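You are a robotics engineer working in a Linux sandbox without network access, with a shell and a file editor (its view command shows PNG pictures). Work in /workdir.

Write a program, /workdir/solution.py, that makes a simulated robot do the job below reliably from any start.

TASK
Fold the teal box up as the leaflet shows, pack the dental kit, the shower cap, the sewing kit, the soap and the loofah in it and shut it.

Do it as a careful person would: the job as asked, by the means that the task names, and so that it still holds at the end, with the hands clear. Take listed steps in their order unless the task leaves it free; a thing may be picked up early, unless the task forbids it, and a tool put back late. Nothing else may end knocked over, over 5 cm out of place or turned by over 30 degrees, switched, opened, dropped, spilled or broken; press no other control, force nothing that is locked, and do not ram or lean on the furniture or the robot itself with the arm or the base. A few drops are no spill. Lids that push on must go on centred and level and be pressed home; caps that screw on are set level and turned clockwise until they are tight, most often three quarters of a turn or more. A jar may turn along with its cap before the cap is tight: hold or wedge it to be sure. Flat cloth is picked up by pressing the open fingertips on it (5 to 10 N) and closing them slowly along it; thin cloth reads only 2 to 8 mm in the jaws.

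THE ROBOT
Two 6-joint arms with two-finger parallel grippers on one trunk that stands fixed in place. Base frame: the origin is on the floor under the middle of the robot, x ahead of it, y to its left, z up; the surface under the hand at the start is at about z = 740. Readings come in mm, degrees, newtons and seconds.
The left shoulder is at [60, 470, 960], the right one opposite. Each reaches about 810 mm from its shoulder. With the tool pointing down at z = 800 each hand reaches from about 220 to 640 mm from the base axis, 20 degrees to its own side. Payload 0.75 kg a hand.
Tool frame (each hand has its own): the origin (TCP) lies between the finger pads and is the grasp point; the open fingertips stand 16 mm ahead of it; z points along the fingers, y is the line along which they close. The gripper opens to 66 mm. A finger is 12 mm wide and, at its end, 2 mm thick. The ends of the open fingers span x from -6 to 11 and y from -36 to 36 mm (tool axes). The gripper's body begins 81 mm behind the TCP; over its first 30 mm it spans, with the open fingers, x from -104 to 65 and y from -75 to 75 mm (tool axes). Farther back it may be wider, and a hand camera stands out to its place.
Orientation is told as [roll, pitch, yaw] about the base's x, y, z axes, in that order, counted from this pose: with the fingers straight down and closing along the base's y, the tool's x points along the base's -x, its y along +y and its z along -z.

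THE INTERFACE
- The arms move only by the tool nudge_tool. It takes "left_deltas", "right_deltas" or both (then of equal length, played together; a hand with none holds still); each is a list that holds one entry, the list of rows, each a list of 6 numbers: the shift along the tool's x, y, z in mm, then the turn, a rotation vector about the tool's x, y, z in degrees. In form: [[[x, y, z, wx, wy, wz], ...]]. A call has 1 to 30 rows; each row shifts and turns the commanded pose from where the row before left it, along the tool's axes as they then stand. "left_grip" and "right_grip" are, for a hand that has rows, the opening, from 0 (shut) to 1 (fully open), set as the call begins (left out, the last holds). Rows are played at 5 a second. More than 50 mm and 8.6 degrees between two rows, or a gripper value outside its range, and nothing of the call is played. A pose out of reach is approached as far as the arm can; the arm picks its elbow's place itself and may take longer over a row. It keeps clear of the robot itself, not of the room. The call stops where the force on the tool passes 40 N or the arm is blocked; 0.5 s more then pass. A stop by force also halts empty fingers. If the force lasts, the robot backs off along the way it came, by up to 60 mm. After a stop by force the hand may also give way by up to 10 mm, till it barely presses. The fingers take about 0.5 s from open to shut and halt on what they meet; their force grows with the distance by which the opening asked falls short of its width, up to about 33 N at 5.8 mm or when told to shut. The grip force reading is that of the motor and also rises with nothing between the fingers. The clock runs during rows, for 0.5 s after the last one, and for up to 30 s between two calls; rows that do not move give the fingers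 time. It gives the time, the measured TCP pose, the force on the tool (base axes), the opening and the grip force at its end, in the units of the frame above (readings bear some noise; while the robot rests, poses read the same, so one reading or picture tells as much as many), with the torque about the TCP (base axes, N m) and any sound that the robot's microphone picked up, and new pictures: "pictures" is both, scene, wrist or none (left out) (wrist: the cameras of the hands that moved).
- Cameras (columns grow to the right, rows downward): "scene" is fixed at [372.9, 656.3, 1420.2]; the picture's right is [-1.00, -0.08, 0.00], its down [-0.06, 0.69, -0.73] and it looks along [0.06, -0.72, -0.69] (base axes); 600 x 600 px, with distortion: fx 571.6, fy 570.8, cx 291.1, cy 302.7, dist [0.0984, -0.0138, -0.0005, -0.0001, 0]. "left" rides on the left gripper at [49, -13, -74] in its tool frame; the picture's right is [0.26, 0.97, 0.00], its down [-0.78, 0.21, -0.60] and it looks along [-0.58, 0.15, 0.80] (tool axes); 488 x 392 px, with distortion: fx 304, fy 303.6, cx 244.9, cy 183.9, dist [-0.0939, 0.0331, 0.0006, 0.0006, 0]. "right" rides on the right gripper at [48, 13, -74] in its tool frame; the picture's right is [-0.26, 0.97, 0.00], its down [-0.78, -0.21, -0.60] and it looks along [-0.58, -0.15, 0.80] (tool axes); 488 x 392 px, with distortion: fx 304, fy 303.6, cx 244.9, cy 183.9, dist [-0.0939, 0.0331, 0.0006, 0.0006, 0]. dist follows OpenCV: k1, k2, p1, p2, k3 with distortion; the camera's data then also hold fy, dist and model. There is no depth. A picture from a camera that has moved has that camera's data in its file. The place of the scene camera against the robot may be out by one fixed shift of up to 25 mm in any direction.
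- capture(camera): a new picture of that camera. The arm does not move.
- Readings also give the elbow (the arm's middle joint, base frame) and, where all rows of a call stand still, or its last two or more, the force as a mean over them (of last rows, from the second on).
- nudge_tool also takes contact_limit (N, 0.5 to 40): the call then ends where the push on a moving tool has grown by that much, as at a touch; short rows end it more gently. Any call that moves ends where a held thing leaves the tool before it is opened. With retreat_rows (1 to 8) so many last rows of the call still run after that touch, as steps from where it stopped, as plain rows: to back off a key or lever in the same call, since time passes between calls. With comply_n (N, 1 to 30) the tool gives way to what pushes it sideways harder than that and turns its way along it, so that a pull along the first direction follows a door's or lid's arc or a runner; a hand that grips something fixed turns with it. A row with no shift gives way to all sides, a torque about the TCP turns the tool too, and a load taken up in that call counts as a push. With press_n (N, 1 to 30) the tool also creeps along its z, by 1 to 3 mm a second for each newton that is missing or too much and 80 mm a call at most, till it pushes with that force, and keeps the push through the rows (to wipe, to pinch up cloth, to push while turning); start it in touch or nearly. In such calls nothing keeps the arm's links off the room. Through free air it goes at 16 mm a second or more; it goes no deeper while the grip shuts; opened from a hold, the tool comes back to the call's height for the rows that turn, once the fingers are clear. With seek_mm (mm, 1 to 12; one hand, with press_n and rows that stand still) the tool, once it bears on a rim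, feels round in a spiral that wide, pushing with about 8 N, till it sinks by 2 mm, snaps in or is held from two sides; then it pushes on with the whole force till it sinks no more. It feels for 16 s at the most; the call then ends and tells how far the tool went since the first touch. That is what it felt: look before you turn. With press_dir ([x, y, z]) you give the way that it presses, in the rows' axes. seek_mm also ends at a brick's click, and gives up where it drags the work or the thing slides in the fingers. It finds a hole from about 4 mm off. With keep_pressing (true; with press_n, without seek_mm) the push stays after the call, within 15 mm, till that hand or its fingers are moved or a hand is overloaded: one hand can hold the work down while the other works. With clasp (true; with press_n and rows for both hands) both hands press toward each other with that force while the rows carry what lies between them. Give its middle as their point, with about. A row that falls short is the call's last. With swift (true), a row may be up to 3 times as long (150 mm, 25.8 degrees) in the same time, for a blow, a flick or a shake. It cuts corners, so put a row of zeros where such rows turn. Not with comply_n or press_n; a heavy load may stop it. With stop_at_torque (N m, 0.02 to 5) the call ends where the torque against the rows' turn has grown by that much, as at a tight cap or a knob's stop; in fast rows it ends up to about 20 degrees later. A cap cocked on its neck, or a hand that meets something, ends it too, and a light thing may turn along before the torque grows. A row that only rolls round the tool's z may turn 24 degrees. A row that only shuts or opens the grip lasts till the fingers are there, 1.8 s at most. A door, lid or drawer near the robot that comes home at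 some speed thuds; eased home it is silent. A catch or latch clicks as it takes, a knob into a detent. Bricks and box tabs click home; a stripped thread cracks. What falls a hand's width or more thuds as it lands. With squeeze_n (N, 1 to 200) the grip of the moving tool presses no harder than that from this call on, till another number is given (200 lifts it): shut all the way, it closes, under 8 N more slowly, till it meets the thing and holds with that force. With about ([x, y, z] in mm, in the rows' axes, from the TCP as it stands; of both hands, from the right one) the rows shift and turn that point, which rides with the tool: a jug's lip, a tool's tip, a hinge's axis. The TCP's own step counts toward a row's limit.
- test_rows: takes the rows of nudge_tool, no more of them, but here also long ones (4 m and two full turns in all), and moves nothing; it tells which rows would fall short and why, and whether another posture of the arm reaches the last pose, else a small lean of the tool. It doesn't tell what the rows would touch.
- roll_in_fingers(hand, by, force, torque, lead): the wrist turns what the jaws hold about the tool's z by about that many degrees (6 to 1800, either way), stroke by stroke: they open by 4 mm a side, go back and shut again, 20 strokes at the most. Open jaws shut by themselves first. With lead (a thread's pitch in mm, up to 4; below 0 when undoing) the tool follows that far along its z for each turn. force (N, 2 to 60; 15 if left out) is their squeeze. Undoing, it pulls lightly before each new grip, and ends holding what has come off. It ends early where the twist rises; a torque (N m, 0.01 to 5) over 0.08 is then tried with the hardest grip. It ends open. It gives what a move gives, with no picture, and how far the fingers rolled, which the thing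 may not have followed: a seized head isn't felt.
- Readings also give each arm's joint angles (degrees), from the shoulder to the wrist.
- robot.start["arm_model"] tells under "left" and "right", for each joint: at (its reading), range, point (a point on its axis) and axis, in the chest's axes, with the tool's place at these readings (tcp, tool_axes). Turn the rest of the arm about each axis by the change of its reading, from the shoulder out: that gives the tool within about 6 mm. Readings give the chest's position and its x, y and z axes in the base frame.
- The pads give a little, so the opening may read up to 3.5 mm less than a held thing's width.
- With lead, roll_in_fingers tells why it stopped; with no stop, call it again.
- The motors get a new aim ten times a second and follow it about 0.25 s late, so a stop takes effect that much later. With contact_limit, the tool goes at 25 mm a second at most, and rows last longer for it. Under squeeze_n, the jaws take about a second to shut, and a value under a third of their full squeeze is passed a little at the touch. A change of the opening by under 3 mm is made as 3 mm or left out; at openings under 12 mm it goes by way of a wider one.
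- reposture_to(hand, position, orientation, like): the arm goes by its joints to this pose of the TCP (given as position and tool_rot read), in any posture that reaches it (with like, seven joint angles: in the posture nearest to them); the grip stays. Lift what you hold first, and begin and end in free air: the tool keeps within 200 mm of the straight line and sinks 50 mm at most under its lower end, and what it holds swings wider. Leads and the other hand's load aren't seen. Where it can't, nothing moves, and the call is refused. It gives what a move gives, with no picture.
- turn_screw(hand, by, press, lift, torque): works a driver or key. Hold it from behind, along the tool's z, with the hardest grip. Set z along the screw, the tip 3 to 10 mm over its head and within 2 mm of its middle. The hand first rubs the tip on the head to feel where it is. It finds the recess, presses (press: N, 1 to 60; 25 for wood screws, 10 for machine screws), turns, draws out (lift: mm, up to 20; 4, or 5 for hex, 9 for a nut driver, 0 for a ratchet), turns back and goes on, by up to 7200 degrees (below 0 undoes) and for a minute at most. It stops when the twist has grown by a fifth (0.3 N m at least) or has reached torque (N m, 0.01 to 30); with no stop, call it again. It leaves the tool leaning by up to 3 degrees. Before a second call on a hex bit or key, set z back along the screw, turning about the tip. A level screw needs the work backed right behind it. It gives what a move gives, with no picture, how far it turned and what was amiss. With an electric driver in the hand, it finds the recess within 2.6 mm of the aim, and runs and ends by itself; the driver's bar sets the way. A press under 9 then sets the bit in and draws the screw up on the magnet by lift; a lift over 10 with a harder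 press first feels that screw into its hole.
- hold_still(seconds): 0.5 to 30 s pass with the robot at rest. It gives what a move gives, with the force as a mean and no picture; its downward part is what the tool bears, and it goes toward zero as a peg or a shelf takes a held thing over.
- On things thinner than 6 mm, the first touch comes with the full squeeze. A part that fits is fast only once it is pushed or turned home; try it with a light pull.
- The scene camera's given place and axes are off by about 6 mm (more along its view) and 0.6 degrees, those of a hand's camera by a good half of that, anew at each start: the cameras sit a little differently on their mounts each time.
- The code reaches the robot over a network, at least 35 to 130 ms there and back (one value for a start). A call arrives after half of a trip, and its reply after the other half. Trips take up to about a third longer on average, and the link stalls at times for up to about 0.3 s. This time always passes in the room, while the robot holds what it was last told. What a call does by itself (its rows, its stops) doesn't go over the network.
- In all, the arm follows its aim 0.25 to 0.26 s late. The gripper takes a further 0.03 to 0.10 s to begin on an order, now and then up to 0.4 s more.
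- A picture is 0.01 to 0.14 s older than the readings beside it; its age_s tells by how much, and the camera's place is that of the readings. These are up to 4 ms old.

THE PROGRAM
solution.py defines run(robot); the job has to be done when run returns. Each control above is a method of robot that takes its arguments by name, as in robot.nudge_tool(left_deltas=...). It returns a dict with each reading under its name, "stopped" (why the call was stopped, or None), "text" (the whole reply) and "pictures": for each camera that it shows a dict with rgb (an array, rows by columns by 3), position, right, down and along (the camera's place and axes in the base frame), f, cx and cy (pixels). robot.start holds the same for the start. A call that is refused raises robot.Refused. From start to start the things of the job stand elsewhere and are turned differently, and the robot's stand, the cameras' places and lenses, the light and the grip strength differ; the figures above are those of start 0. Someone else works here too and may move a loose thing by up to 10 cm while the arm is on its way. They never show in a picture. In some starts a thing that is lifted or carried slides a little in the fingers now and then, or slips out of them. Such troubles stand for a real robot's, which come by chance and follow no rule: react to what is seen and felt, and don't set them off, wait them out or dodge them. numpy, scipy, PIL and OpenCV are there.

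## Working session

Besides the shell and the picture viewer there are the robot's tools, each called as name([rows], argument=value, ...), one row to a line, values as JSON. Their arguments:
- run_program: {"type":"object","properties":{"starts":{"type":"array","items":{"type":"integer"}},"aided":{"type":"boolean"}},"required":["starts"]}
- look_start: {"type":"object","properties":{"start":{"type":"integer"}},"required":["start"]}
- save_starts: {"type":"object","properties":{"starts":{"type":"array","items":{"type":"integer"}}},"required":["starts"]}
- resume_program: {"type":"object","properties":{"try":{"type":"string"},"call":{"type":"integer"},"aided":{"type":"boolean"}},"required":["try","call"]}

Start 0 reads:
time: 0.0
left_position: [287.6, -15.3, 1035.3]
left_tool_rot: [0.9, 0.5, -0.4]
left_wrist_force: [-0.1, 0.3, 0.8]
left_wrist_torque: [-0.06, -0.01, -0.01]
left_gripper_width: 66.0
left_gripper_force: 0.1
left_joint angles: [64.9, 50.1, 0.0, 14.7, 0.1, 116.3, 64.5]
left_elbow: [173.9, 226.9, 1107.1]
right_position: [341.3, -459.0, 972.5]
right_tool_rot: [-0.1, 0.7, 0.1]
right_wrist_force: [0.0, -0.1, -0.4]
right_wrist_torque: [0.02, -0.01, 0.01]
right_gripper_width: 66.0
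right_gripper_force: 0.1
right_joint angles: [2.3, -11.4, 0.0, 119.5, -0.1, 72.6, 2.2]
right_elbow: [59.0, -469.9, 1266.0]
chest position: [-0.1, 0.0, 959.8]
chest axes: [[1.0, 0.0, 0.0], [0.0, 1.0, 0.0], [0.0, 0.0, 1.0]]
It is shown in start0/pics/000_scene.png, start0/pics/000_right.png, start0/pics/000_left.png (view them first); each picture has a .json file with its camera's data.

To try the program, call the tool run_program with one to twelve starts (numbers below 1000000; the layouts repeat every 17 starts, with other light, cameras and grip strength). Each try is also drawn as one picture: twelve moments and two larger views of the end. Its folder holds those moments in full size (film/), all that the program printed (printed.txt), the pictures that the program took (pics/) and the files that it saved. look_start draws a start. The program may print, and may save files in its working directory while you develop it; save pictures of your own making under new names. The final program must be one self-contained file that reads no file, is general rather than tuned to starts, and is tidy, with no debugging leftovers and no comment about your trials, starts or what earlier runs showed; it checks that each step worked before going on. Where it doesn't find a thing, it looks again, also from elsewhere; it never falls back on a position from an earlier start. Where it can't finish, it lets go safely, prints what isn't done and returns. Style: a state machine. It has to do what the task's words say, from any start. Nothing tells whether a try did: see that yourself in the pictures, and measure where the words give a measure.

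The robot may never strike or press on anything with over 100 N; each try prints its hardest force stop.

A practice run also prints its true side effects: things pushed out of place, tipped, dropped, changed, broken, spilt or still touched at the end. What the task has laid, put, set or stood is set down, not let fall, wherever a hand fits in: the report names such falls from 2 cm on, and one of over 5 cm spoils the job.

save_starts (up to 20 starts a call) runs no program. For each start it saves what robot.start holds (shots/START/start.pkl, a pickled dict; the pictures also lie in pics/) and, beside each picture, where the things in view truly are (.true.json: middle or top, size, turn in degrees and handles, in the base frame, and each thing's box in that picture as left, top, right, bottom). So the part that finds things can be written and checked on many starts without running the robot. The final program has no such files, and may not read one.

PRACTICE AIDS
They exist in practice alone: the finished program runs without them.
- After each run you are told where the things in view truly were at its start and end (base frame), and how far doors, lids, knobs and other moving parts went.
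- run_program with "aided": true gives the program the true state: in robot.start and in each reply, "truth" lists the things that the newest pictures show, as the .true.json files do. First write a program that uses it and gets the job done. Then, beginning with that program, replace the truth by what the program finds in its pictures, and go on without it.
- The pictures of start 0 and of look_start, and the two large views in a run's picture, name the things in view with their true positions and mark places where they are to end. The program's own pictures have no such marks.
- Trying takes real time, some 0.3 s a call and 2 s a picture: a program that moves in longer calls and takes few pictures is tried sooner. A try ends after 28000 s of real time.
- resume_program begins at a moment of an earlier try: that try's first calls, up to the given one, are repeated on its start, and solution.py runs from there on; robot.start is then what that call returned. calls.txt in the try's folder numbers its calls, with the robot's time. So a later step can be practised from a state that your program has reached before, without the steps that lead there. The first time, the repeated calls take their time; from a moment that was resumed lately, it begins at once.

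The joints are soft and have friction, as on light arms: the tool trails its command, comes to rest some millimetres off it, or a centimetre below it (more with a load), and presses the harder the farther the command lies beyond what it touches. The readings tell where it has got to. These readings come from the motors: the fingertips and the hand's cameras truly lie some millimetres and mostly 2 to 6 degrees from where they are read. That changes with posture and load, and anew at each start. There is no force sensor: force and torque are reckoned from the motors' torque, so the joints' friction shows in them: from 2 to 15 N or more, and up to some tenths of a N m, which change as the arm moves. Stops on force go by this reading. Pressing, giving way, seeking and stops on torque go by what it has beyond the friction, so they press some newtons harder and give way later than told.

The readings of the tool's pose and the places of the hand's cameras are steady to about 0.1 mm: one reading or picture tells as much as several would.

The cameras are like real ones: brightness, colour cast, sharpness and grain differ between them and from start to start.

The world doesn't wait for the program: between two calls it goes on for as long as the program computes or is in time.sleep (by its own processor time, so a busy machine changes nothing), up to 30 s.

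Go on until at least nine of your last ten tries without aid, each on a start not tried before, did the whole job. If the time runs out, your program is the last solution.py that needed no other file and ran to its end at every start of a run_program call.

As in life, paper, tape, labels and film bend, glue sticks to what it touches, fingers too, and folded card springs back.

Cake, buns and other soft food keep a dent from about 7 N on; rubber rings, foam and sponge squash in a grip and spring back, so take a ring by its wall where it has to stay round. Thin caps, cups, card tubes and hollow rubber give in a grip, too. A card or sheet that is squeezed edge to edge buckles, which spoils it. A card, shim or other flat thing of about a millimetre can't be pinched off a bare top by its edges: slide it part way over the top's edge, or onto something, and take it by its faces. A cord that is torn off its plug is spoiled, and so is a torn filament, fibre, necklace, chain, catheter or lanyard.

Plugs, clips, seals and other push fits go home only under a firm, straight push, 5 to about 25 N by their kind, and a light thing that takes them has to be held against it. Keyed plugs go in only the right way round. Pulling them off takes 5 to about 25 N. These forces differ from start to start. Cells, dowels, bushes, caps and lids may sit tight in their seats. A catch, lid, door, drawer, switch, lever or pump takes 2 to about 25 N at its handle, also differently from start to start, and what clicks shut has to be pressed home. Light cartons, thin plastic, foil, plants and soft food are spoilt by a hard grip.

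```bash
cd /workdir; ls -laR . | head -50; for f in start0/pics/*.json; do echo $f; cat $f; echo; done; nproc; free -g; python3 -c "import cv2, scipy, numpy; print(cv2.__version__, scipy.__version__, numpy.__version__)"; pip list 2>/dev/null
```

```text
.:
total 16
drwxr-xr-x  4 agent agent 4096 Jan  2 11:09 .
drwxr-xr-x 22 root  root  4096 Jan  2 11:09 ..
drwxr-xr-x  2 agent agent 4096 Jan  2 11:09 pics
drwxr-xr-x  3 agent agent 4096 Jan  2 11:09 start0

./pics:
total 8
drwxr-xr-x 2 agent agent 4096 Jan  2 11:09 .
drwxr-xr-x 4 agent agent 4096 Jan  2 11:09 ..

./start0:
total 12
drwxr-xr-x 3 agent agent 4096 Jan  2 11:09 .
drwxr-xr-x 4 agent agent 4096 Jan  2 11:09 ..
drwxr-xr-x 2 agent agent 4096 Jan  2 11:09 pics

./start0/pics:
total 1016
drwxr-xr-x 2 agent agent   4096 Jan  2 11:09 .
drwxr-xr-x 3 agent agent   4096 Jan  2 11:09 ..
-rw-r--r-- 1 agent agent    273 Jan  1  1970 000_left.json
-rw-r--r-- 1 agent agent 302094 Jan  1  1970 000_left.png
-rw-r--r-- 1 agent agent    275 Jan  1  1970 000_right.json
-rw-r--r-- 1 agent agent 221419 Jan  1  1970 000_right.png
-rw-r--r-- 1 agent agent    273 Jan  1  1970 000_scene.json
-rw-r--r-- 1 agent agent 491187 Jan  1  1970 000_scene.png
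start0/pics/000_left.json
{"position": [239.5, -29.7, 1109.8], "right": [-0.2482, 0.9686, 0.0171], "down": [0.7832, 0.1902, 0.592], "along": [0.5702, 0.1603, -0.8058], "f": 304.0, "cx": 244.9, "cy": 183.9, "fy": 303.6, "dist": [-0.0939, 0.0331, 0.0006, 0.0006, 0], "model": "radial", "age_s": 0.024}
start0/pics/000_right.json
{"position": [295.1, -446.1, 1046.7], "right": [0.2557, 0.9667, -0.0069], "down": [0.7845, -0.2034, 0.5859], "along": [0.565, -0.1552, -0.8104], "f": 304.0, "cx": 244.9, "cy": 183.9, "fy": 303.6, "dist": [-0.0939, 0.0331, 0.0006, 0.0006, 0], "model": "radial", "age_s": 0.04}
start0/pics/000_scene.json
{"position": [372.9, 656.3, 1420.2], "right": [-0.9967, -0.0814, 0.0], "down": [-0.056, 0.686, -0.7255], "along": [0.059, -0.723, -0.6883], "f": 571.6, "cx": 291.1, "cy": 302.7, "fy": 570.8, "dist": [0.0984, -0.0138, -0.0005, -0.0001, 0], "model": "radial", "age_s": 0.121}
2
               total        used        free      shared  buff/cache   available
Mem:               3           0           3           0           0           3
Swap:              0           0           0
4.12.0 1.16.1 2.3.5
```

View /workdir/start0/pics/000_scene.png

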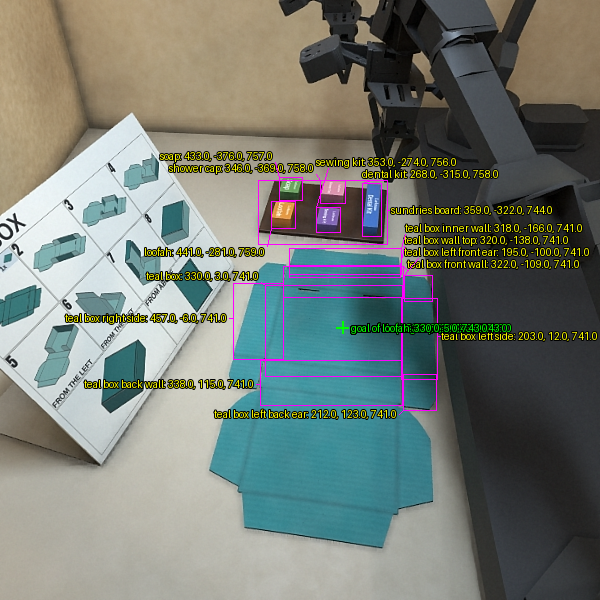

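View /workdir/start0/pics/000_right.png

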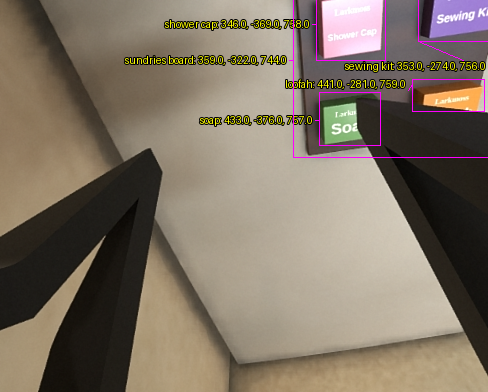

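View /workdir/start0/pics/000_left.png

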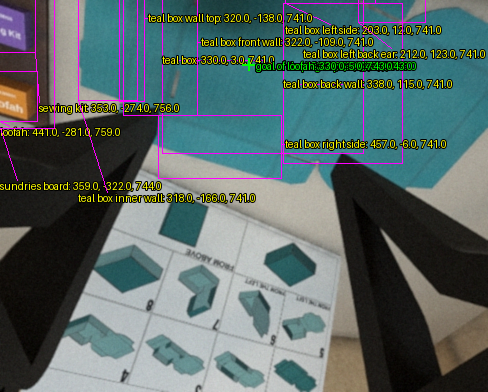

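save_starts(starts=[0,1,2,3,4,5,6,7,8,9,10,11,12,13,14,15,16])

```text
shots/0: start.pkl, pics/000_scene.true.json, pics/000_right.true.json, pics/000_left.true.json
shots/1: start.pkl, pics/000_scene.true.json, pics/000_right.true.json, pics/000_left.true.json
shots/2: start.pkl, pics/000_scene.true.json, pics/000_right.true.json, pics/000_left.true.json
shots/3: start.pkl, pics/000_scene.true.json, pics/000_right.true.json, pics/000_left.true.json
shots/4: start.pkl, pics/000_scene.true.json, pics/000_right.true.json, pics/000_left.true.json
shots/5: start.pkl, pics/000_scene.true.json, pics/000_right.true.json, pics/000_left.true.json
shots/6: start.pkl, pics/000_scene.true.json, pics/000_right.true.json, pics/000_left.true.json
shots/7: start.pkl, pics/000_scene.true.json, pics/000_right.true.json, pics/000_left.true.json
shots/8: start.pkl, pics/000_scene.true.json, pics/000_right.true.json, pics/000_left.true.json
shots/9: start.pkl, pics/000_scene.true.json, pics/000_right.true.json, pics/000_left.true.json
shots/10: start.pkl, pics/000_scene.true.json, pics/000_right.true.json, pics/000_left.true.json
shots/11: start.pkl, pics/000_scene.true.json, pics/000_right.true.json, pics/000_left.true.json
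shots/12: start.pkl, pics/000_scene.true.json, pics/000_right.true.json, pics/000_left.true.json
shots/13: start.pkl, pics/000_scene.true.json, pics/000_right.true.json, pics/000_left.true.json
shots/14: start.pkl, pics/000_scene.true.json, pics/000_right.true.json, pics/000_left.true.json
shots/15: start.pkl, pics/000_scene.true.json, pics/000_right.true.json, pics/000_left.true.json
shots/16: start.pkl, pics/000_scene.true.json, pics/000_right.true.json, pics/000_left.true.json
```

look_start(start=1)

```text
time: 0.0
left_position: [284.9, -34.5, 977.9]
left_tool_rot: [0.9, 0.5, -0.4]
left_wrist_force: [-1.8, 1.8, 0.1]
left_wrist_torque: [0.04, 0.01, 0.01]
left_gripper_width: 66.1
left_gripper_force: 0.0
left_joint angles: [65.9, 47.7, 0.0, 30.8, 0.2, 102.5, 65.5]
left_elbow: [167.0, 231.0, 1118.1]
right_position: [251.5, -392.7, 1030.2]
right_tool_rot: [-0.2, 0.7, 0.1]
right_wrist_force: [0.9, 0.9, -0.6]
right_wrist_torque: [0.0, -0.07, 0.0]
right_gripper_width: 66.1
right_gripper_force: 0.0
right_joint angles: [21.9, -28.4, 0.0, 122.6, 0.1, 86.5, 21.8]
right_elbow: [-24.0, -504.0, 1252.0]
chest position: [0.0, -0.0, 960.1]
chest axes: [[1.0, 0.0, 0.0], [0.0, 1.0, 0.0], [0.0, 0.0, 1.0]]
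pictures: runs/002_start1/pics/000_scene.png, runs/002_start1/pics/000_right.png, runs/002_start1/pics/000_left.png
```

```bash
cd /workdir; ls -R shots/0 runs; cat shots/0/pics/000_scene.true.json; echo; python3 -c "
import pickle
d=pickle.load(open('shots/0/start.pkl','rb'))
for k,v in d.items():
    if k!='pictures': print(k, v)
    else:
        for c,p in v.items(): print(c, {a:(b if a!='rgb' else b.shape) for a,b in p.items()})
"
```

```text
runs:
002_start1

runs/002_start1:
pics

runs/002_start1/pics:
000_left.json
000_left.png
000_right.json
000_right.png
000_scene.json
000_scene.png

shots/0:
pics
start.pkl

shots/0/pics:
000_left.json
000_left.png
000_left.true.json
000_right.json
000_right.png
000_right.true.json
000_scene.json
000_scene.png
000_scene.true.json
{"time_s": 0.0, "things": [{"name": "teal box", "centre": [330.0, 3.0, 741.0], "size": [203.0, 173.0, 3.0], "yaw": -4.0, "tilt": 0, "foot_top_z": [740.0, 743.0], "box": [265, 285, 402, 376]}, {"name": "dental kit", "centre": [268.0, -315.0, 758.0], "size": [150.0, 28.0, 20.0], "yaw": 85.0, "tilt": 0, "foot_top_z": [748.0, 768.0], "box": [362, 183, 381, 236]}, {"name": "teal box inside", "top": [330.0, 5.0, 743.0], "size": [176.0, 136.0], "yaw": -4.0}, {"name": "shower cap", "centre": [346.0, -369.0, 758.0], "size": [50.0, 46.0, 20.0], "yaw": 85.0, "tilt": 0, "foot_top_z": [748.0, 768.0], "box": [320, 180, 345, 203]}, {"name": "sewing kit", "centre": [353.0, -274.0, 756.0], "size": [56.0, 40.0, 17.0], "yaw": 85.0, "tilt": 0, "foot_top_z": [748.0, 765.0], "box": [316, 207, 340, 232]}, {"name": "soap", "centre": [433.0, -376.0, 757.0], "size": [54.0, 40.0, 19.0], "yaw": 85.0, "tilt": 0, "foot_top_z": [748.0, 767.0], "box": [279, 177, 302, 200]}, {"name": "loofah", "centre": [441.0, -281.0, 759.0], "size":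 [56.0, 38.0, 22.0], "yaw": 85.0, "tilt": 0, "foot_top_z": [748.0, 770.0], "box": [271, 201, 295, 228]}, {"name": "sundries board", "centre": [359.0, -322.0, 744.0], "size": [180.0, 240.0, 8.0], "yaw": 85.0, "tilt": 0, "foot_top_z": [740.0, 748.0], "box": [258, 180, 387, 244]}, {"name": "teal box left side", "centre": [203.0, 12.0, 741.0], "moves": "turns", "axis": [0.07, 1.0, 0.0], "pivot": [229.0, 10.0, 741.0], "now": 0.0, "shut_open": [90.0, 0.0], "box": [401, 298, 437, 379]}, {"name": "teal box front wall", "centre": [322.0, -109.0, 741.0], "moves": "turns", "axis": [-1.0, 0.07, 0.0], "pivot": [324.0, -84.0, 741.0], "now": -0.0, "shut_open": [90.0, 0.0], "box": [283, 266, 403, 297]}, {"name": "teal box left front ear", "centre": [195.0, -100.0, 741.0], "handles": [[204.0, -124.0, 741.0]], "moves": "turns", "axis": [-1.0, 0.07, 0.0], "pivot": [197.0, -71.0, 741.0], "now": -0.0, "shut_open": [90.0, 0.0], "box": [404, 275, 432, 301]}, {"name": "teal box wall top", "centre": [320.0, -138.0, 741.0], "moves": "turns", "axis": [-1.0, 0.07, 0.0], "pivot": [320.0, -134.0, 741.0], "now": -0.0, "shut_open": [90.0, 0.0], "box": [289, 265, 400, 277]}, {"name": "teal box back wall", "centre": [338.0, 115.0, 741.0], "moves": "turns", "axis": [1.0, -0.07, 0.0], "pivot": [337.0, 89.0, 741.0], "now": -0.0, "shut_open": [90.0, 0.0], "box": [260, 360, 402, 405]}, {"name": "teal box inner wall", "centre": [318.0, -166.0, 741.0], "handles": [[317.0, -183.0, 741.0]], "moves": "turns", "axis": [-1.0, 0.07, 0.0], "pivot": [320.0, -141.0, 741.0], "now": -0.0, "shut_open": [90.0, 0.0], "box": [289, 248, 401, 274]}, {"name": "teal box left back ear", "centre": [212.0, 123.0, 741.0], "handles": [[223.0, 145.0, 741.0]], "moves": "turns", "axis": [1.0, -0.07, 0.0], "pivot": [209.0, 95.0, 741.0], "now":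 0.0, "shut_open": [90.0, 0.0], "box": [403, 374, 436, 410]}, {"name": "teal box right side", "centre": [457.0, -6.0, 741.0], "moves": "turns", "axis": [-0.07, -1.0, 0.0], "pivot": [432.0, -5.0, 741.0], "now": 0.0, "shut_open": [90.0, 0.0], "box": [233, 283, 283, 359]}]}
stopped None
text time: 0.0
left_position: [287.6, -15.3, 1035.3]
left_tool_rot: [0.9, 0.5, -0.4]
left_wrist_force: [-0.1, 0.3, 0.8]
left_wrist_torque: [-0.06, -0.01, -0.01]
left_gripper_width: 66.0
left_gripper_force: 0.1
left_joint angles: [64.9, 50.1, 0.0, 14.7, 0.1, 116.3, 64.5]
left_elbow: [173.9, 226.9, 1107.1]
right_position: [341.3, -459.0, 972.5]
right_tool_rot: [-0.1, 0.7, 0.1]
right_wrist_force: [0.0, -0.1, -0.4]
right_wrist_torque: [0.02, -0.01, 0.01]
right_gripper_width: 66.0
right_gripper_force: 0.1
right_joint angles: [2.3, -11.4, 0.0, 119.5, -0.1, 72.6, 2.2]
right_elbow: [59.0, -469.9, 1266.0]
chest position: [-0.1, 0.0, 959.8]
chest axes: [[1.0, 0.0, 0.0], [0.0, 1.0, 0.0], [0.0, 0.0, 1.0]]
time 0.0
left_position [287.6, -15.3, 1035.3]
left_tool_rot [0.9, 0.5, -0.4]
left_wrist_force [-0.1, 0.3, 0.8]
left_wrist_torque [-0.06, -0.01, -0.01]
left_gripper_width 66.0
left_gripper_force 0.1
left_joint angles [64.9, 50.1, 0.0, 14.7, 0.1, 116.3, 64.5]
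left_elbow [173.9, 226.9, 1107.1]
right_position [341.3, -459.0, 972.5]
right_tool_rot [-0.1, 0.7, 0.1]
right_wrist_force [0.0, -0.1, -0.4]
right_wrist_torque [0.02, -0.01, 0.01]
right_gripper_width 66.0
right_gripper_force 0.1
right_joint angles [2.3, -11.4, 0.0, 119.5, -0.1, 72.6, 2.2]
right_elbow [59.0, -469.9, 1266.0]
chest position [-0.1, 0.0, 959.8]
chest axes [[1.0, 0.0, 0.0], [0.0, 1.0, 0.0], [0.0, 0.0, 1.0]]
scene {'position': array([ 372.9,  656.3, 1420.2]), 'right': array([-0.9967, -0.0814,  0.    ]), 'down': array([-0.056 ,  0.686 , -0.7255]), 'along': array([ 0.059 , -0.723 , -0.6883]), 'f': 571.6, 'cx': 291.1, 'cy': 302.7, 'fy': 570.8, 'dist': array([ 0.0984, -0.0138, -0.0005, -0.0001,  0.    ]), 'model': 'radial', 'age_s': 0.121, 'rgb': (600, 600, 3)}
right {'position': array([ 295.1, -446.1, 1046.7]), 'right': array([ 0.2557,  0.9667, -0.0069]), 'down': array([ 0.7845, -0.2034,  0.5859]), 'along': array([ 0.565 , -0.1552, -0.8104]), 'f': 304.0, 'cx': 244.9, 'cy': 183.9, 'fy': 303.6, 'dist': array([-0.0939,  0.0331,  0.0006,  0.0006,  0.    ]), 'model': 'radial', 'age_s': 0.04, 'rgb': (392, 488, 3)}
left {'position': array([ 239.5,  -29.7, 1109.8]), 'right': array([-0.2482,  0.9686,  0.0171]), 'down': array([0.7832, 0.1902, 0.592 ]), 'along': array([ 0.5702,  0.1603, -0.8058]), 'f': 304.0, 'cx': 244.9, 'cy': 183.9, 'fy': 303.6, 'dist': array([-0.0939,  0.0331,  0.0006,  0.0006,  0.    ]), 'model': 'radial', 'age_s': 0.024, 'rgb': (392, 488, 3)}
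arm_model {'left': {'at': [64.86, 50.06, 0.0, 14.68, 0.1, 116.3, 64.49], 'range': [[-175.0, 175.0], [-104.0, 70.0], [0.0, 0.0], [2.0, 178.0], [-175.0, 175.0], [-105.0, 126.0], [-175.0, 175.0]], 'point': [[60.0, 470.0, -48.1], [60.0, 470.0, 0.0], [60.0, 470.0, 0.0], [174.0, 227.2, 146.9], [250.8, 63.4, 232.3], [289.3, -18.4, 274.9], [288.3, -16.8, 170.2]], 'axis': [[0.0, 0.0, -1.0], [0.9052, 0.4249, 0.0], [0.0, 0.0, 0.0], [0.9052, 0.4249, 0.0], [-0.3843, 0.8187, -0.4267], [0.9056, 0.4242, -0.0016], [0.0091, -0.0158, 0.9998]], 'slides': [False, False, False, False, False, False, False], 'tcp': [287.5, -15.3, 75.2], 'tool_axes': [[-0.9999, 0.0064, 0.0084], [0.0065, 0.9999, 0.0157], [-0.0083, 0.0157, -0.9998]]}, 'right': {'at': [2.34, -11.35, 0.0, 119.54, -0.09, 72.6, 2.22], 'range': [[-175.0, 175.0], [-104.0, 70.0], [0.0, 0.0], [2.0, 178.0], [-175.0, 175.0], [-105.0, 126.0], [-175.0, 175.0]], 'point': [[60.0, -470.0, -48.0], [60.0, -470.0, 0.0], [60.0, -470.0, 0.0], [59.3, -470.0, 305.9], [249.2, -462.3, 243.4], [344.1, -458.4, 212.2], [342.7, -458.6, 107.5]], 'axis': [[0.0, 0.0, 1.0], [-0.0408, 0.9992, 0.0], [0.0, 0.0, 0.0], [-0.0408, 0.9992, 0.0], [0.9492, 0.0388, -0.3122], [-0.0413, 0.9991, -0.0015], [-0.0138, -0.002, -0.9999]], 'slides': [False, False, False, False, False, False, False], 'tcp': [341.4, -458.8, 12.5], 'tool_axes': [[-0.9999, -0.0017, 0.013], [-0.0017, 1.0, -0.002], [-0.013, -0.002, -0.9999]]}}
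```

View /workdir/runs/002_start1/pics/000_scene.png

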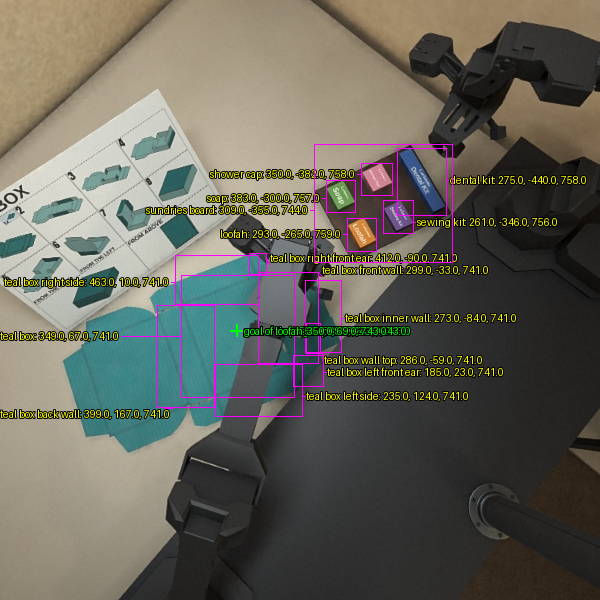

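```bash
cd /workdir; mkdir -p v; python3 -c "
import pickle, json, numpy as np
from PIL import Image, ImageDraw
ims=[]
names=set()
for s in range(17):
    d=pickle.load(open(f'shots/{s}/start.pkl','rb'))
    p=d['pictures']['scene']
    im=Image.fromarray(p['rgb']); ImageDraw.Draw(im).text((5,5),str(s),fill=(255,0,0)); ims.append(im)
    t={}
    for c in ['scene','left','right']:
        for x in json.load(open(f'shots/{s}/pics/000_{c}.true.json'))['things']:
            t[x['name']]=x; names.add(x['name'])
    print(s, p['position'], p['along'], p['f'], p['rgb'].shape, d['left_position'], d['right_position'])
    for n in ['teal box','sundries board','dental kit','shower cap','sewing kit','soap','loofah']:
        if n in t: print('    ',n,t[n]['centre'],t[n]['size'],t[n]['yaw'])
print(names)
for k in range(3):
    W=Image.new('RGB',(1800,1200))
    for i,im in enumerate(ims[k*6:k*6+6]): W.paste(im,((i%3)*600,(i//3)*600))
    W.save(f'v/all{k}.png')
"
```

```text
0 [ 372.9  656.3 1420.2] [ 0.059  -0.723  -0.6883] 571.6 (600, 600, 3) [287.6, -15.3, 1035.3] [341.3, -459.0, 972.5]
     teal box [330.0, 3.0, 741.0] [203.0, 173.0, 3.0] -4.0
     sundries board [359.0, -322.0, 744.0] [180.0, 240.0, 8.0] 85.0
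     dental kit [268.0, -315.0, 758.0] [150.0, 28.0, 20.0] 85.0
     shower cap [346.0, -369.0, 758.0] [50.0, 46.0, 20.0] 85.0
     sewing kit [353.0, -274.0, 756.0] [56.0, 40.0, 17.0] 85.0
     soap [433.0, -376.0, 757.0] [54.0, 40.0, 19.0] 85.0
     loofah [441.0, -281.0, 759.0] [56.0, 38.0, 22.0] 85.0
1 [ 152.6  124.4 1799.9] [ 0.135  -0.1539 -0.9788] 506.5 (600, 600, 3) [284.9, -34.5, 977.9] [251.5, -392.7, 1030.2]
     teal box [349.0, 67.0, 741.0] [203.0, 173.0, 3.0] -27.0
     sundries board [309.0, -355.0, 744.0] [180.0, 240.0, 8.0] 158.0
     dental kit [275.0, -440.0, 758.0] [150.0, 28.0, 20.0] 158.0
     shower cap [350.0, -382.0, 758.0] [50.0, 46.0, 20.0] 158.0
     sewing kit [261.0, -346.0, 756.0] [56.0, 40.0, 17.0] 158.0
     soap [383.0, -300.0, 757.0] [54.0, 40.0, 19.0] 158.0
     loofah [293.0, -265.0, 759.0] [56.0, 38.0, 22.0] 158.0
2 [   2.9  199.4 1738.8] [ 0.4006 -0.0216 -0.916 ] 610.9 (600, 600, 3) [325.5, 136.7, 1018.5] [337.1, -100.9, 994.1]
     teal box [274.0, 194.0, 741.0] [203.0, 173.0, 3.0] 43.0
     sundries board [530.0, -71.0, 744.0] [180.0, 240.0, 8.0] -25.0
     dental kit [569.0, 12.0, 758.0] [150.0, 28.0, 20.0] -25.0
     shower cap [490.0, -42.0, 758.0] [50.0, 46.0, 20.0] -25.0
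     sewing kit [577.0, -82.0, 756.0] [56.0, 40.0, 17.0] -25.0
     soap [453.0, -122.0, 757.0] [54.0, 40.0, 19.0] -25.0
     loofah [540.0, -162.0, 759.0] [56.0, 38.0, 22.0] -25.0
3 [-402.8  184.  1365.4] [ 0.8574 -0.1797 -0.4823] 581.6 (600, 600, 3) [339.0, 95.3, 1012.4] [317.9, -153.6, 1050.1]
     teal box [317.0, 129.0, 741.0] [203.0, 173.0, 3.0] 52.0
     dental kit [612.0, -200.0, 758.0] [150.0, 28.0, 20.0] -136.0
     shower cap [589.0, -108.0, 758.0] [50.0, 46.0, 20.0] -136.0
     sewing kit [520.0, -175.0, 756.0] [56.0, 40.0, 17.0] -136.0
     soap [527.0, -45.0, 757.0] [54.0, 40.0, 19.0] -136.0
     loofah [459.0, -112.0, 759.0] [56.0, 38.0, 22.0] -136.0
4 [   1.7 -444.4 1608.8] [ 0.494   0.4165 -0.7632] 567.8 (600, 600, 3) [351.2, 26.4, 1031.8] [392.1, -339.1, 1006.8]
     teal box [421.0, 94.0, 741.0] [203.0, 173.0, 3.0] 26.0
     sundries board [501.0, -302.0, 744.0] [180.0, 240.0, 8.0] -2.0
     dental kit [503.0, -210.0, 758.0] [150.0, 28.0, 20.0] -2.0
     shower cap [453.0, -291.0, 758.0] [50.0, 46.0, 20.0] -2.0
     sewing kit [549.0, -293.0, 756.0] [56.0, 40.0, 17.0] -2.0
     soap [451.0, -379.0, 757.0] [54.0, 40.0, 19.0] -2.0
     loofah [547.0, -381.0, 759.0] [56.0, 38.0, 22.0] -2.0
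5 [ 452.6 -204.3 1719.3] [-0.1102  0.2868 -0.9516] 557.5 (600, 600, 3) [271.9, 97.3, 1069.4] [387.0, -151.5, 973.0]
     teal box [270.0, 149.0, 741.0] [203.0, 173.0, 3.0] 43.0
     sundries board [542.0, -89.0, 744.0] [180.0, 240.0, 8.0] -137.0
     dental kit [604.0, -157.0, 758.0] [150.0, 28.0, 20.0] -137.0
     shower cap [584.0, -64.0, 758.0] [50.0, 46.0, 20.0] -137.0
     sewing kit [513.0, -129.0, 756.0] [56.0, 40.0, 17.0] -137.0
     soap [524.0, 1.0, 757.0] [54.0, 40.0, 19.0] -137.0
     loofah [453.0, -64.0, 759.0] [56.0, 38.0, 22.0] -137.0
6 [ 112.8 -133.5 2054. ] [ 0.2209  0.219  -0.9504] 809.7 (600, 600, 3) [443.5, 309.1, 985.2] [332.1, -117.0, 1005.7]
     teal box [290.0, 231.0, 741.0] [203.0, 173.0, 3.0] 44.0
     sundries board [501.0, -42.0, 744.0] [180.0, 240.0, 8.0] 142.0
     dental kit [444.0, -115.0, 758.0] [150.0, 28.0, 20.0] 142.0
     shower cap [532.0, -80.0, 758.0] [50.0, 46.0, 20.0] 142.0
     sewing kit [457.0, -21.0, 756.0] [56.0, 40.0, 17.0] 142.0
     soap [587.0, -11.0, 757.0] [54.0, 40.0, 19.0] 142.0
     loofah [511.0, 49.0, 759.0] [56.0, 38.0, 22.0] 142.0
7 [ 182.9  577.8 1569.2] [ 0.2181 -0.5588 -0.8001] 516.5 (600, 600, 3) [283.6, -39.3, 943.6] [270.4, -384.7, 1023.2]
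     teal box [379.0, 50.0, 741.0] [203.0, 173.0, 3.0] 11.0
     dental kit [334.0, -379.0, 758.0] [150.0, 28.0, 20.0] 101.0
     shower cap [424.0, -411.0, 758.0] [50.0, 46.0, 20.0] 101.0
     sewing kit [406.0, -317.0, 756.0] [56.0, 40.0, 17.0] 101.0
     soap [510.0, -395.0, 757.0] [54.0, 40.0, 19.0] 101.0
     loofah [492.0, -300.0, 759.0] [56.0, 38.0, 22.0] 101.0
8 [ 243.1 -204.6 2103. ] [ 0.0994  0.209  -0.9729] 777.1 (600, 600, 3) [373.3, 186.5, 982.3] [328.7, -127.8, 1042.2]
     teal box [287.0, 174.0, 741.0] [203.0, 173.0, 3.0] 38.0
     dental kit [604.0, -9.0, 758.0] [150.0, 28.0, 20.0] -54.0
     shower cap [510.0, -18.0, 758.0] [50.0, 46.0, 20.0] -54.0
     sewing kit [566.0, -96.0, 756.0] [56.0, 40.0, 17.0] -54.0
     soap [438.0, -70.0, 757.0] [54.0, 40.0, 19.0] -54.0
     loofah [495.0, -148.0, 759.0] [56.0, 38.0, 22.0] -54.0
9 [-564.1  244.7 1597.8] [ 0.7656 -0.2664 -0.5856] 531.0 (600, 600, 3) [353.6, 222.6, 1043.9] [291.4, -602.4, 1072.0]
     teal box [312.0, 274.0, 741.0] [203.0, 173.0, 3.0] 55.0
     dental kit [627.0, 40.0, 758.0] [150.0, 28.0, 20.0] -68.0
     shower cap [533.0, 54.0, 758.0] [50.0, 46.0, 20.0] -68.0
     sewing kit [569.0, -35.0, 756.0] [56.0, 40.0, 17.0] -68.0
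     soap [451.0, 21.0, 757.0] [54.0, 40.0, 19.0] -68.0
     loofah [487.0, -68.0, 759.0] [56.0, 38.0, 22.0] -68.0
10 [-106.7   24.3 1487.5] [ 0.6886  0.167  -0.7056] 246.0 (600, 600, 3) [378.1, 256.2, 1032.6] [331.3, -120.7, 1047.3]
     teal box [301.0, 294.0, 741.0] [203.0, 173.0, 3.0] 48.0
     dental kit [532.0, 27.0, 758.0] [150.0, 28.0, 20.0] 31.0
     shower cap [532.0, -68.0, 758.0] [50.0, 46.0, 20.0] 31.0
     sewing kit [615.0, -19.0, 756.0] [56.0, 40.0, 17.0] 31.0
     soap [577.0, -144.0, 757.0] [54.0, 40.0, 19.0] 31.0
     loofah [659.0, -95.0, 759.0] [56.0, 38.0, 22.0] 31.0
11 [ 302.5   -9.4 1800.1] [ 0.0898  0.0855 -0.9923] 600.0 (600, 600, 3) [375.6, 182.2, 987.3] [325.8, -134.2, 1027.3]
     teal box [308.0, 230.0, 741.0] [203.0, 173.0, 3.0] 29.0
     dental kit [623.0, -179.0, 758.0] [150.0, 28.0, 20.0] -139.0
     shower cap [607.0, -85.0, 758.0] [50.0, 46.0, 20.0] -139.0
     sewing kit [534.0, -148.0, 756.0] [56.0, 40.0, 17.0] -139.0
     soap [549.0, -19.0, 757.0] [54.0, 40.0, 19.0] -139.0
     loofah [476.0, -81.0, 759.0] [56.0, 38.0, 22.0] -139.0
12 [ 338.7  -21.5 1800.5] [ 0.0534  0.2798 -0.9586] 733.3 (600, 600, 3) [405.8, 324.8, 969.5] [281.6, -60.6, 1072.0]
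     teal box [296.0, 210.0, 741.0] [203.0, 173.0, 3.0] 80.0
     dental kit [514.0, -6.0, 758.0] [150.0, 28.0, 20.0] 133.0
     shower cap [607.0, 15.0, 758.0] [50.0, 46.0, 20.0] 133.0
     sewing kit [541.0, 85.0, 756.0] [56.0, 40.0, 17.0] 133.0
     soap [671.0, 75.0, 757.0] [54.0, 40.0, 19.0] 133.0
     loofah [606.0, 145.0, 759.0] [56.0, 38.0, 22.0] 133.0
13 [-314.8  258.7 1480.5] [ 0.7936 -0.1426 -0.5914] 569.9 (600, 600, 3) [348.1, 230.0, 982.4] [335.4, -107.6, 1002.0]
     teal box [307.0, 138.0, 741.0] [203.0, 173.0, 3.0] 56.0
     dental kit [643.0, 70.0, 758.0] [150.0, 28.0, 20.0] -32.0
     shower cap [559.0, 25.0, 758.0] [50.0, 46.0, 20.0] -32.0
     sewing kit [640.0, -25.0, 756.0] [56.0, 40.0, 17.0] -32.0
     soap [512.0, -49.0, 757.0] [54.0, 40.0, 19.0] -32.0
     loofah [594.0, -100.0, 759.0] [56.0, 38.0, 22.0] -32.0
14 [-341.9  334.  1538. ] [ 0.7372 -0.2576 -0.6246] 724.7 (600, 600, 3) [418.9, 273.7, 1000.6] [275.8, -83.4, 1062.4]
     teal box [302.0, 229.0, 741.0] [203.0, 173.0, 3.0] 54.0
     dental kit [576.0, 74.0, 758.0] [150.0, 28.0, 20.0] -19.0
     shower cap [504.0, 12.0, 758.0] [50.0, 46.0, 20.0] -19.0
     sewing kit [595.0, -19.0, 756.0] [56.0, 40.0, 17.0] -19.0
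     soap [475.0, -71.0, 757.0] [54.0, 40.0, 19.0] -19.0
     loofah [566.0, -102.0, 759.0] [56.0, 38.0, 22.0] -19.0
15 [ 261.3  525.8 1690.3] [ 0.1413 -0.4821 -0.8647] 484.2 (600, 600, 3) [286.4, -18.2, 944.4] [413.8, -396.7, 1070.7]
     teal box [381.0, 82.0, 741.0] [203.0, 173.0, 3.0] 17.0
     dental kit [558.0, -394.0, 758.0] [150.0, 28.0, 20.0] -118.0
     shower cap [508.0, -314.0, 758.0] [50.0, 46.0, 20.0] -118.0
     sewing kit [463.0, -399.0, 756.0] [56.0, 40.0, 17.0] -118.0
     soap [430.0, -273.0, 757.0] [54.0, 40.0, 19.0] -118.0
     loofah [385.0, -358.0, 759.0] [56.0, 38.0, 22.0] -118.0
16 [ 350.6 -248.  1746.9] [ 0.0493  0.3367 -0.9403] 507.4 (600, 600, 3) [319.3, 150.1, 1024.2] [334.1, -111.4, 1006.5]
     teal box [304.0, 206.0, 741.0] [203.0, 173.0, 3.0] 80.0
     sundries board [551.0, -56.0, 744.0] [180.0, 240.0, 8.0] -68.0
     dental kit [636.0, -20.0, 758.0] [150.0, 28.0, 20.0] -68.0
     shower cap [542.0, -7.0, 758.0] [50.0, 46.0, 20.0] -68.0
     sewing kit [579.0, -96.0, 756.0] [56.0, 40.0, 17.0] -68.0
     soap [461.0, -41.0, 757.0] [54.0, 40.0, 19.0] -68.0
     loofah [497.0, -130.0, 759.0] [56.0, 38.0, 22.0] -68.0
{'teal box front wall', 'shower cap', 'teal box left back ear', 'teal box right side', 'teal box right back ear', 'dental kit', 'teal box left front ear', 'teal box', 'teal box left side', 'loofah', 'teal box inside', 'teal box back wall', 'teal box inner wall', 'sundries board', 'teal box wall top', 'welcome box leaflet', 'soap', 'teal box right front ear', 'sewing kit'}
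```

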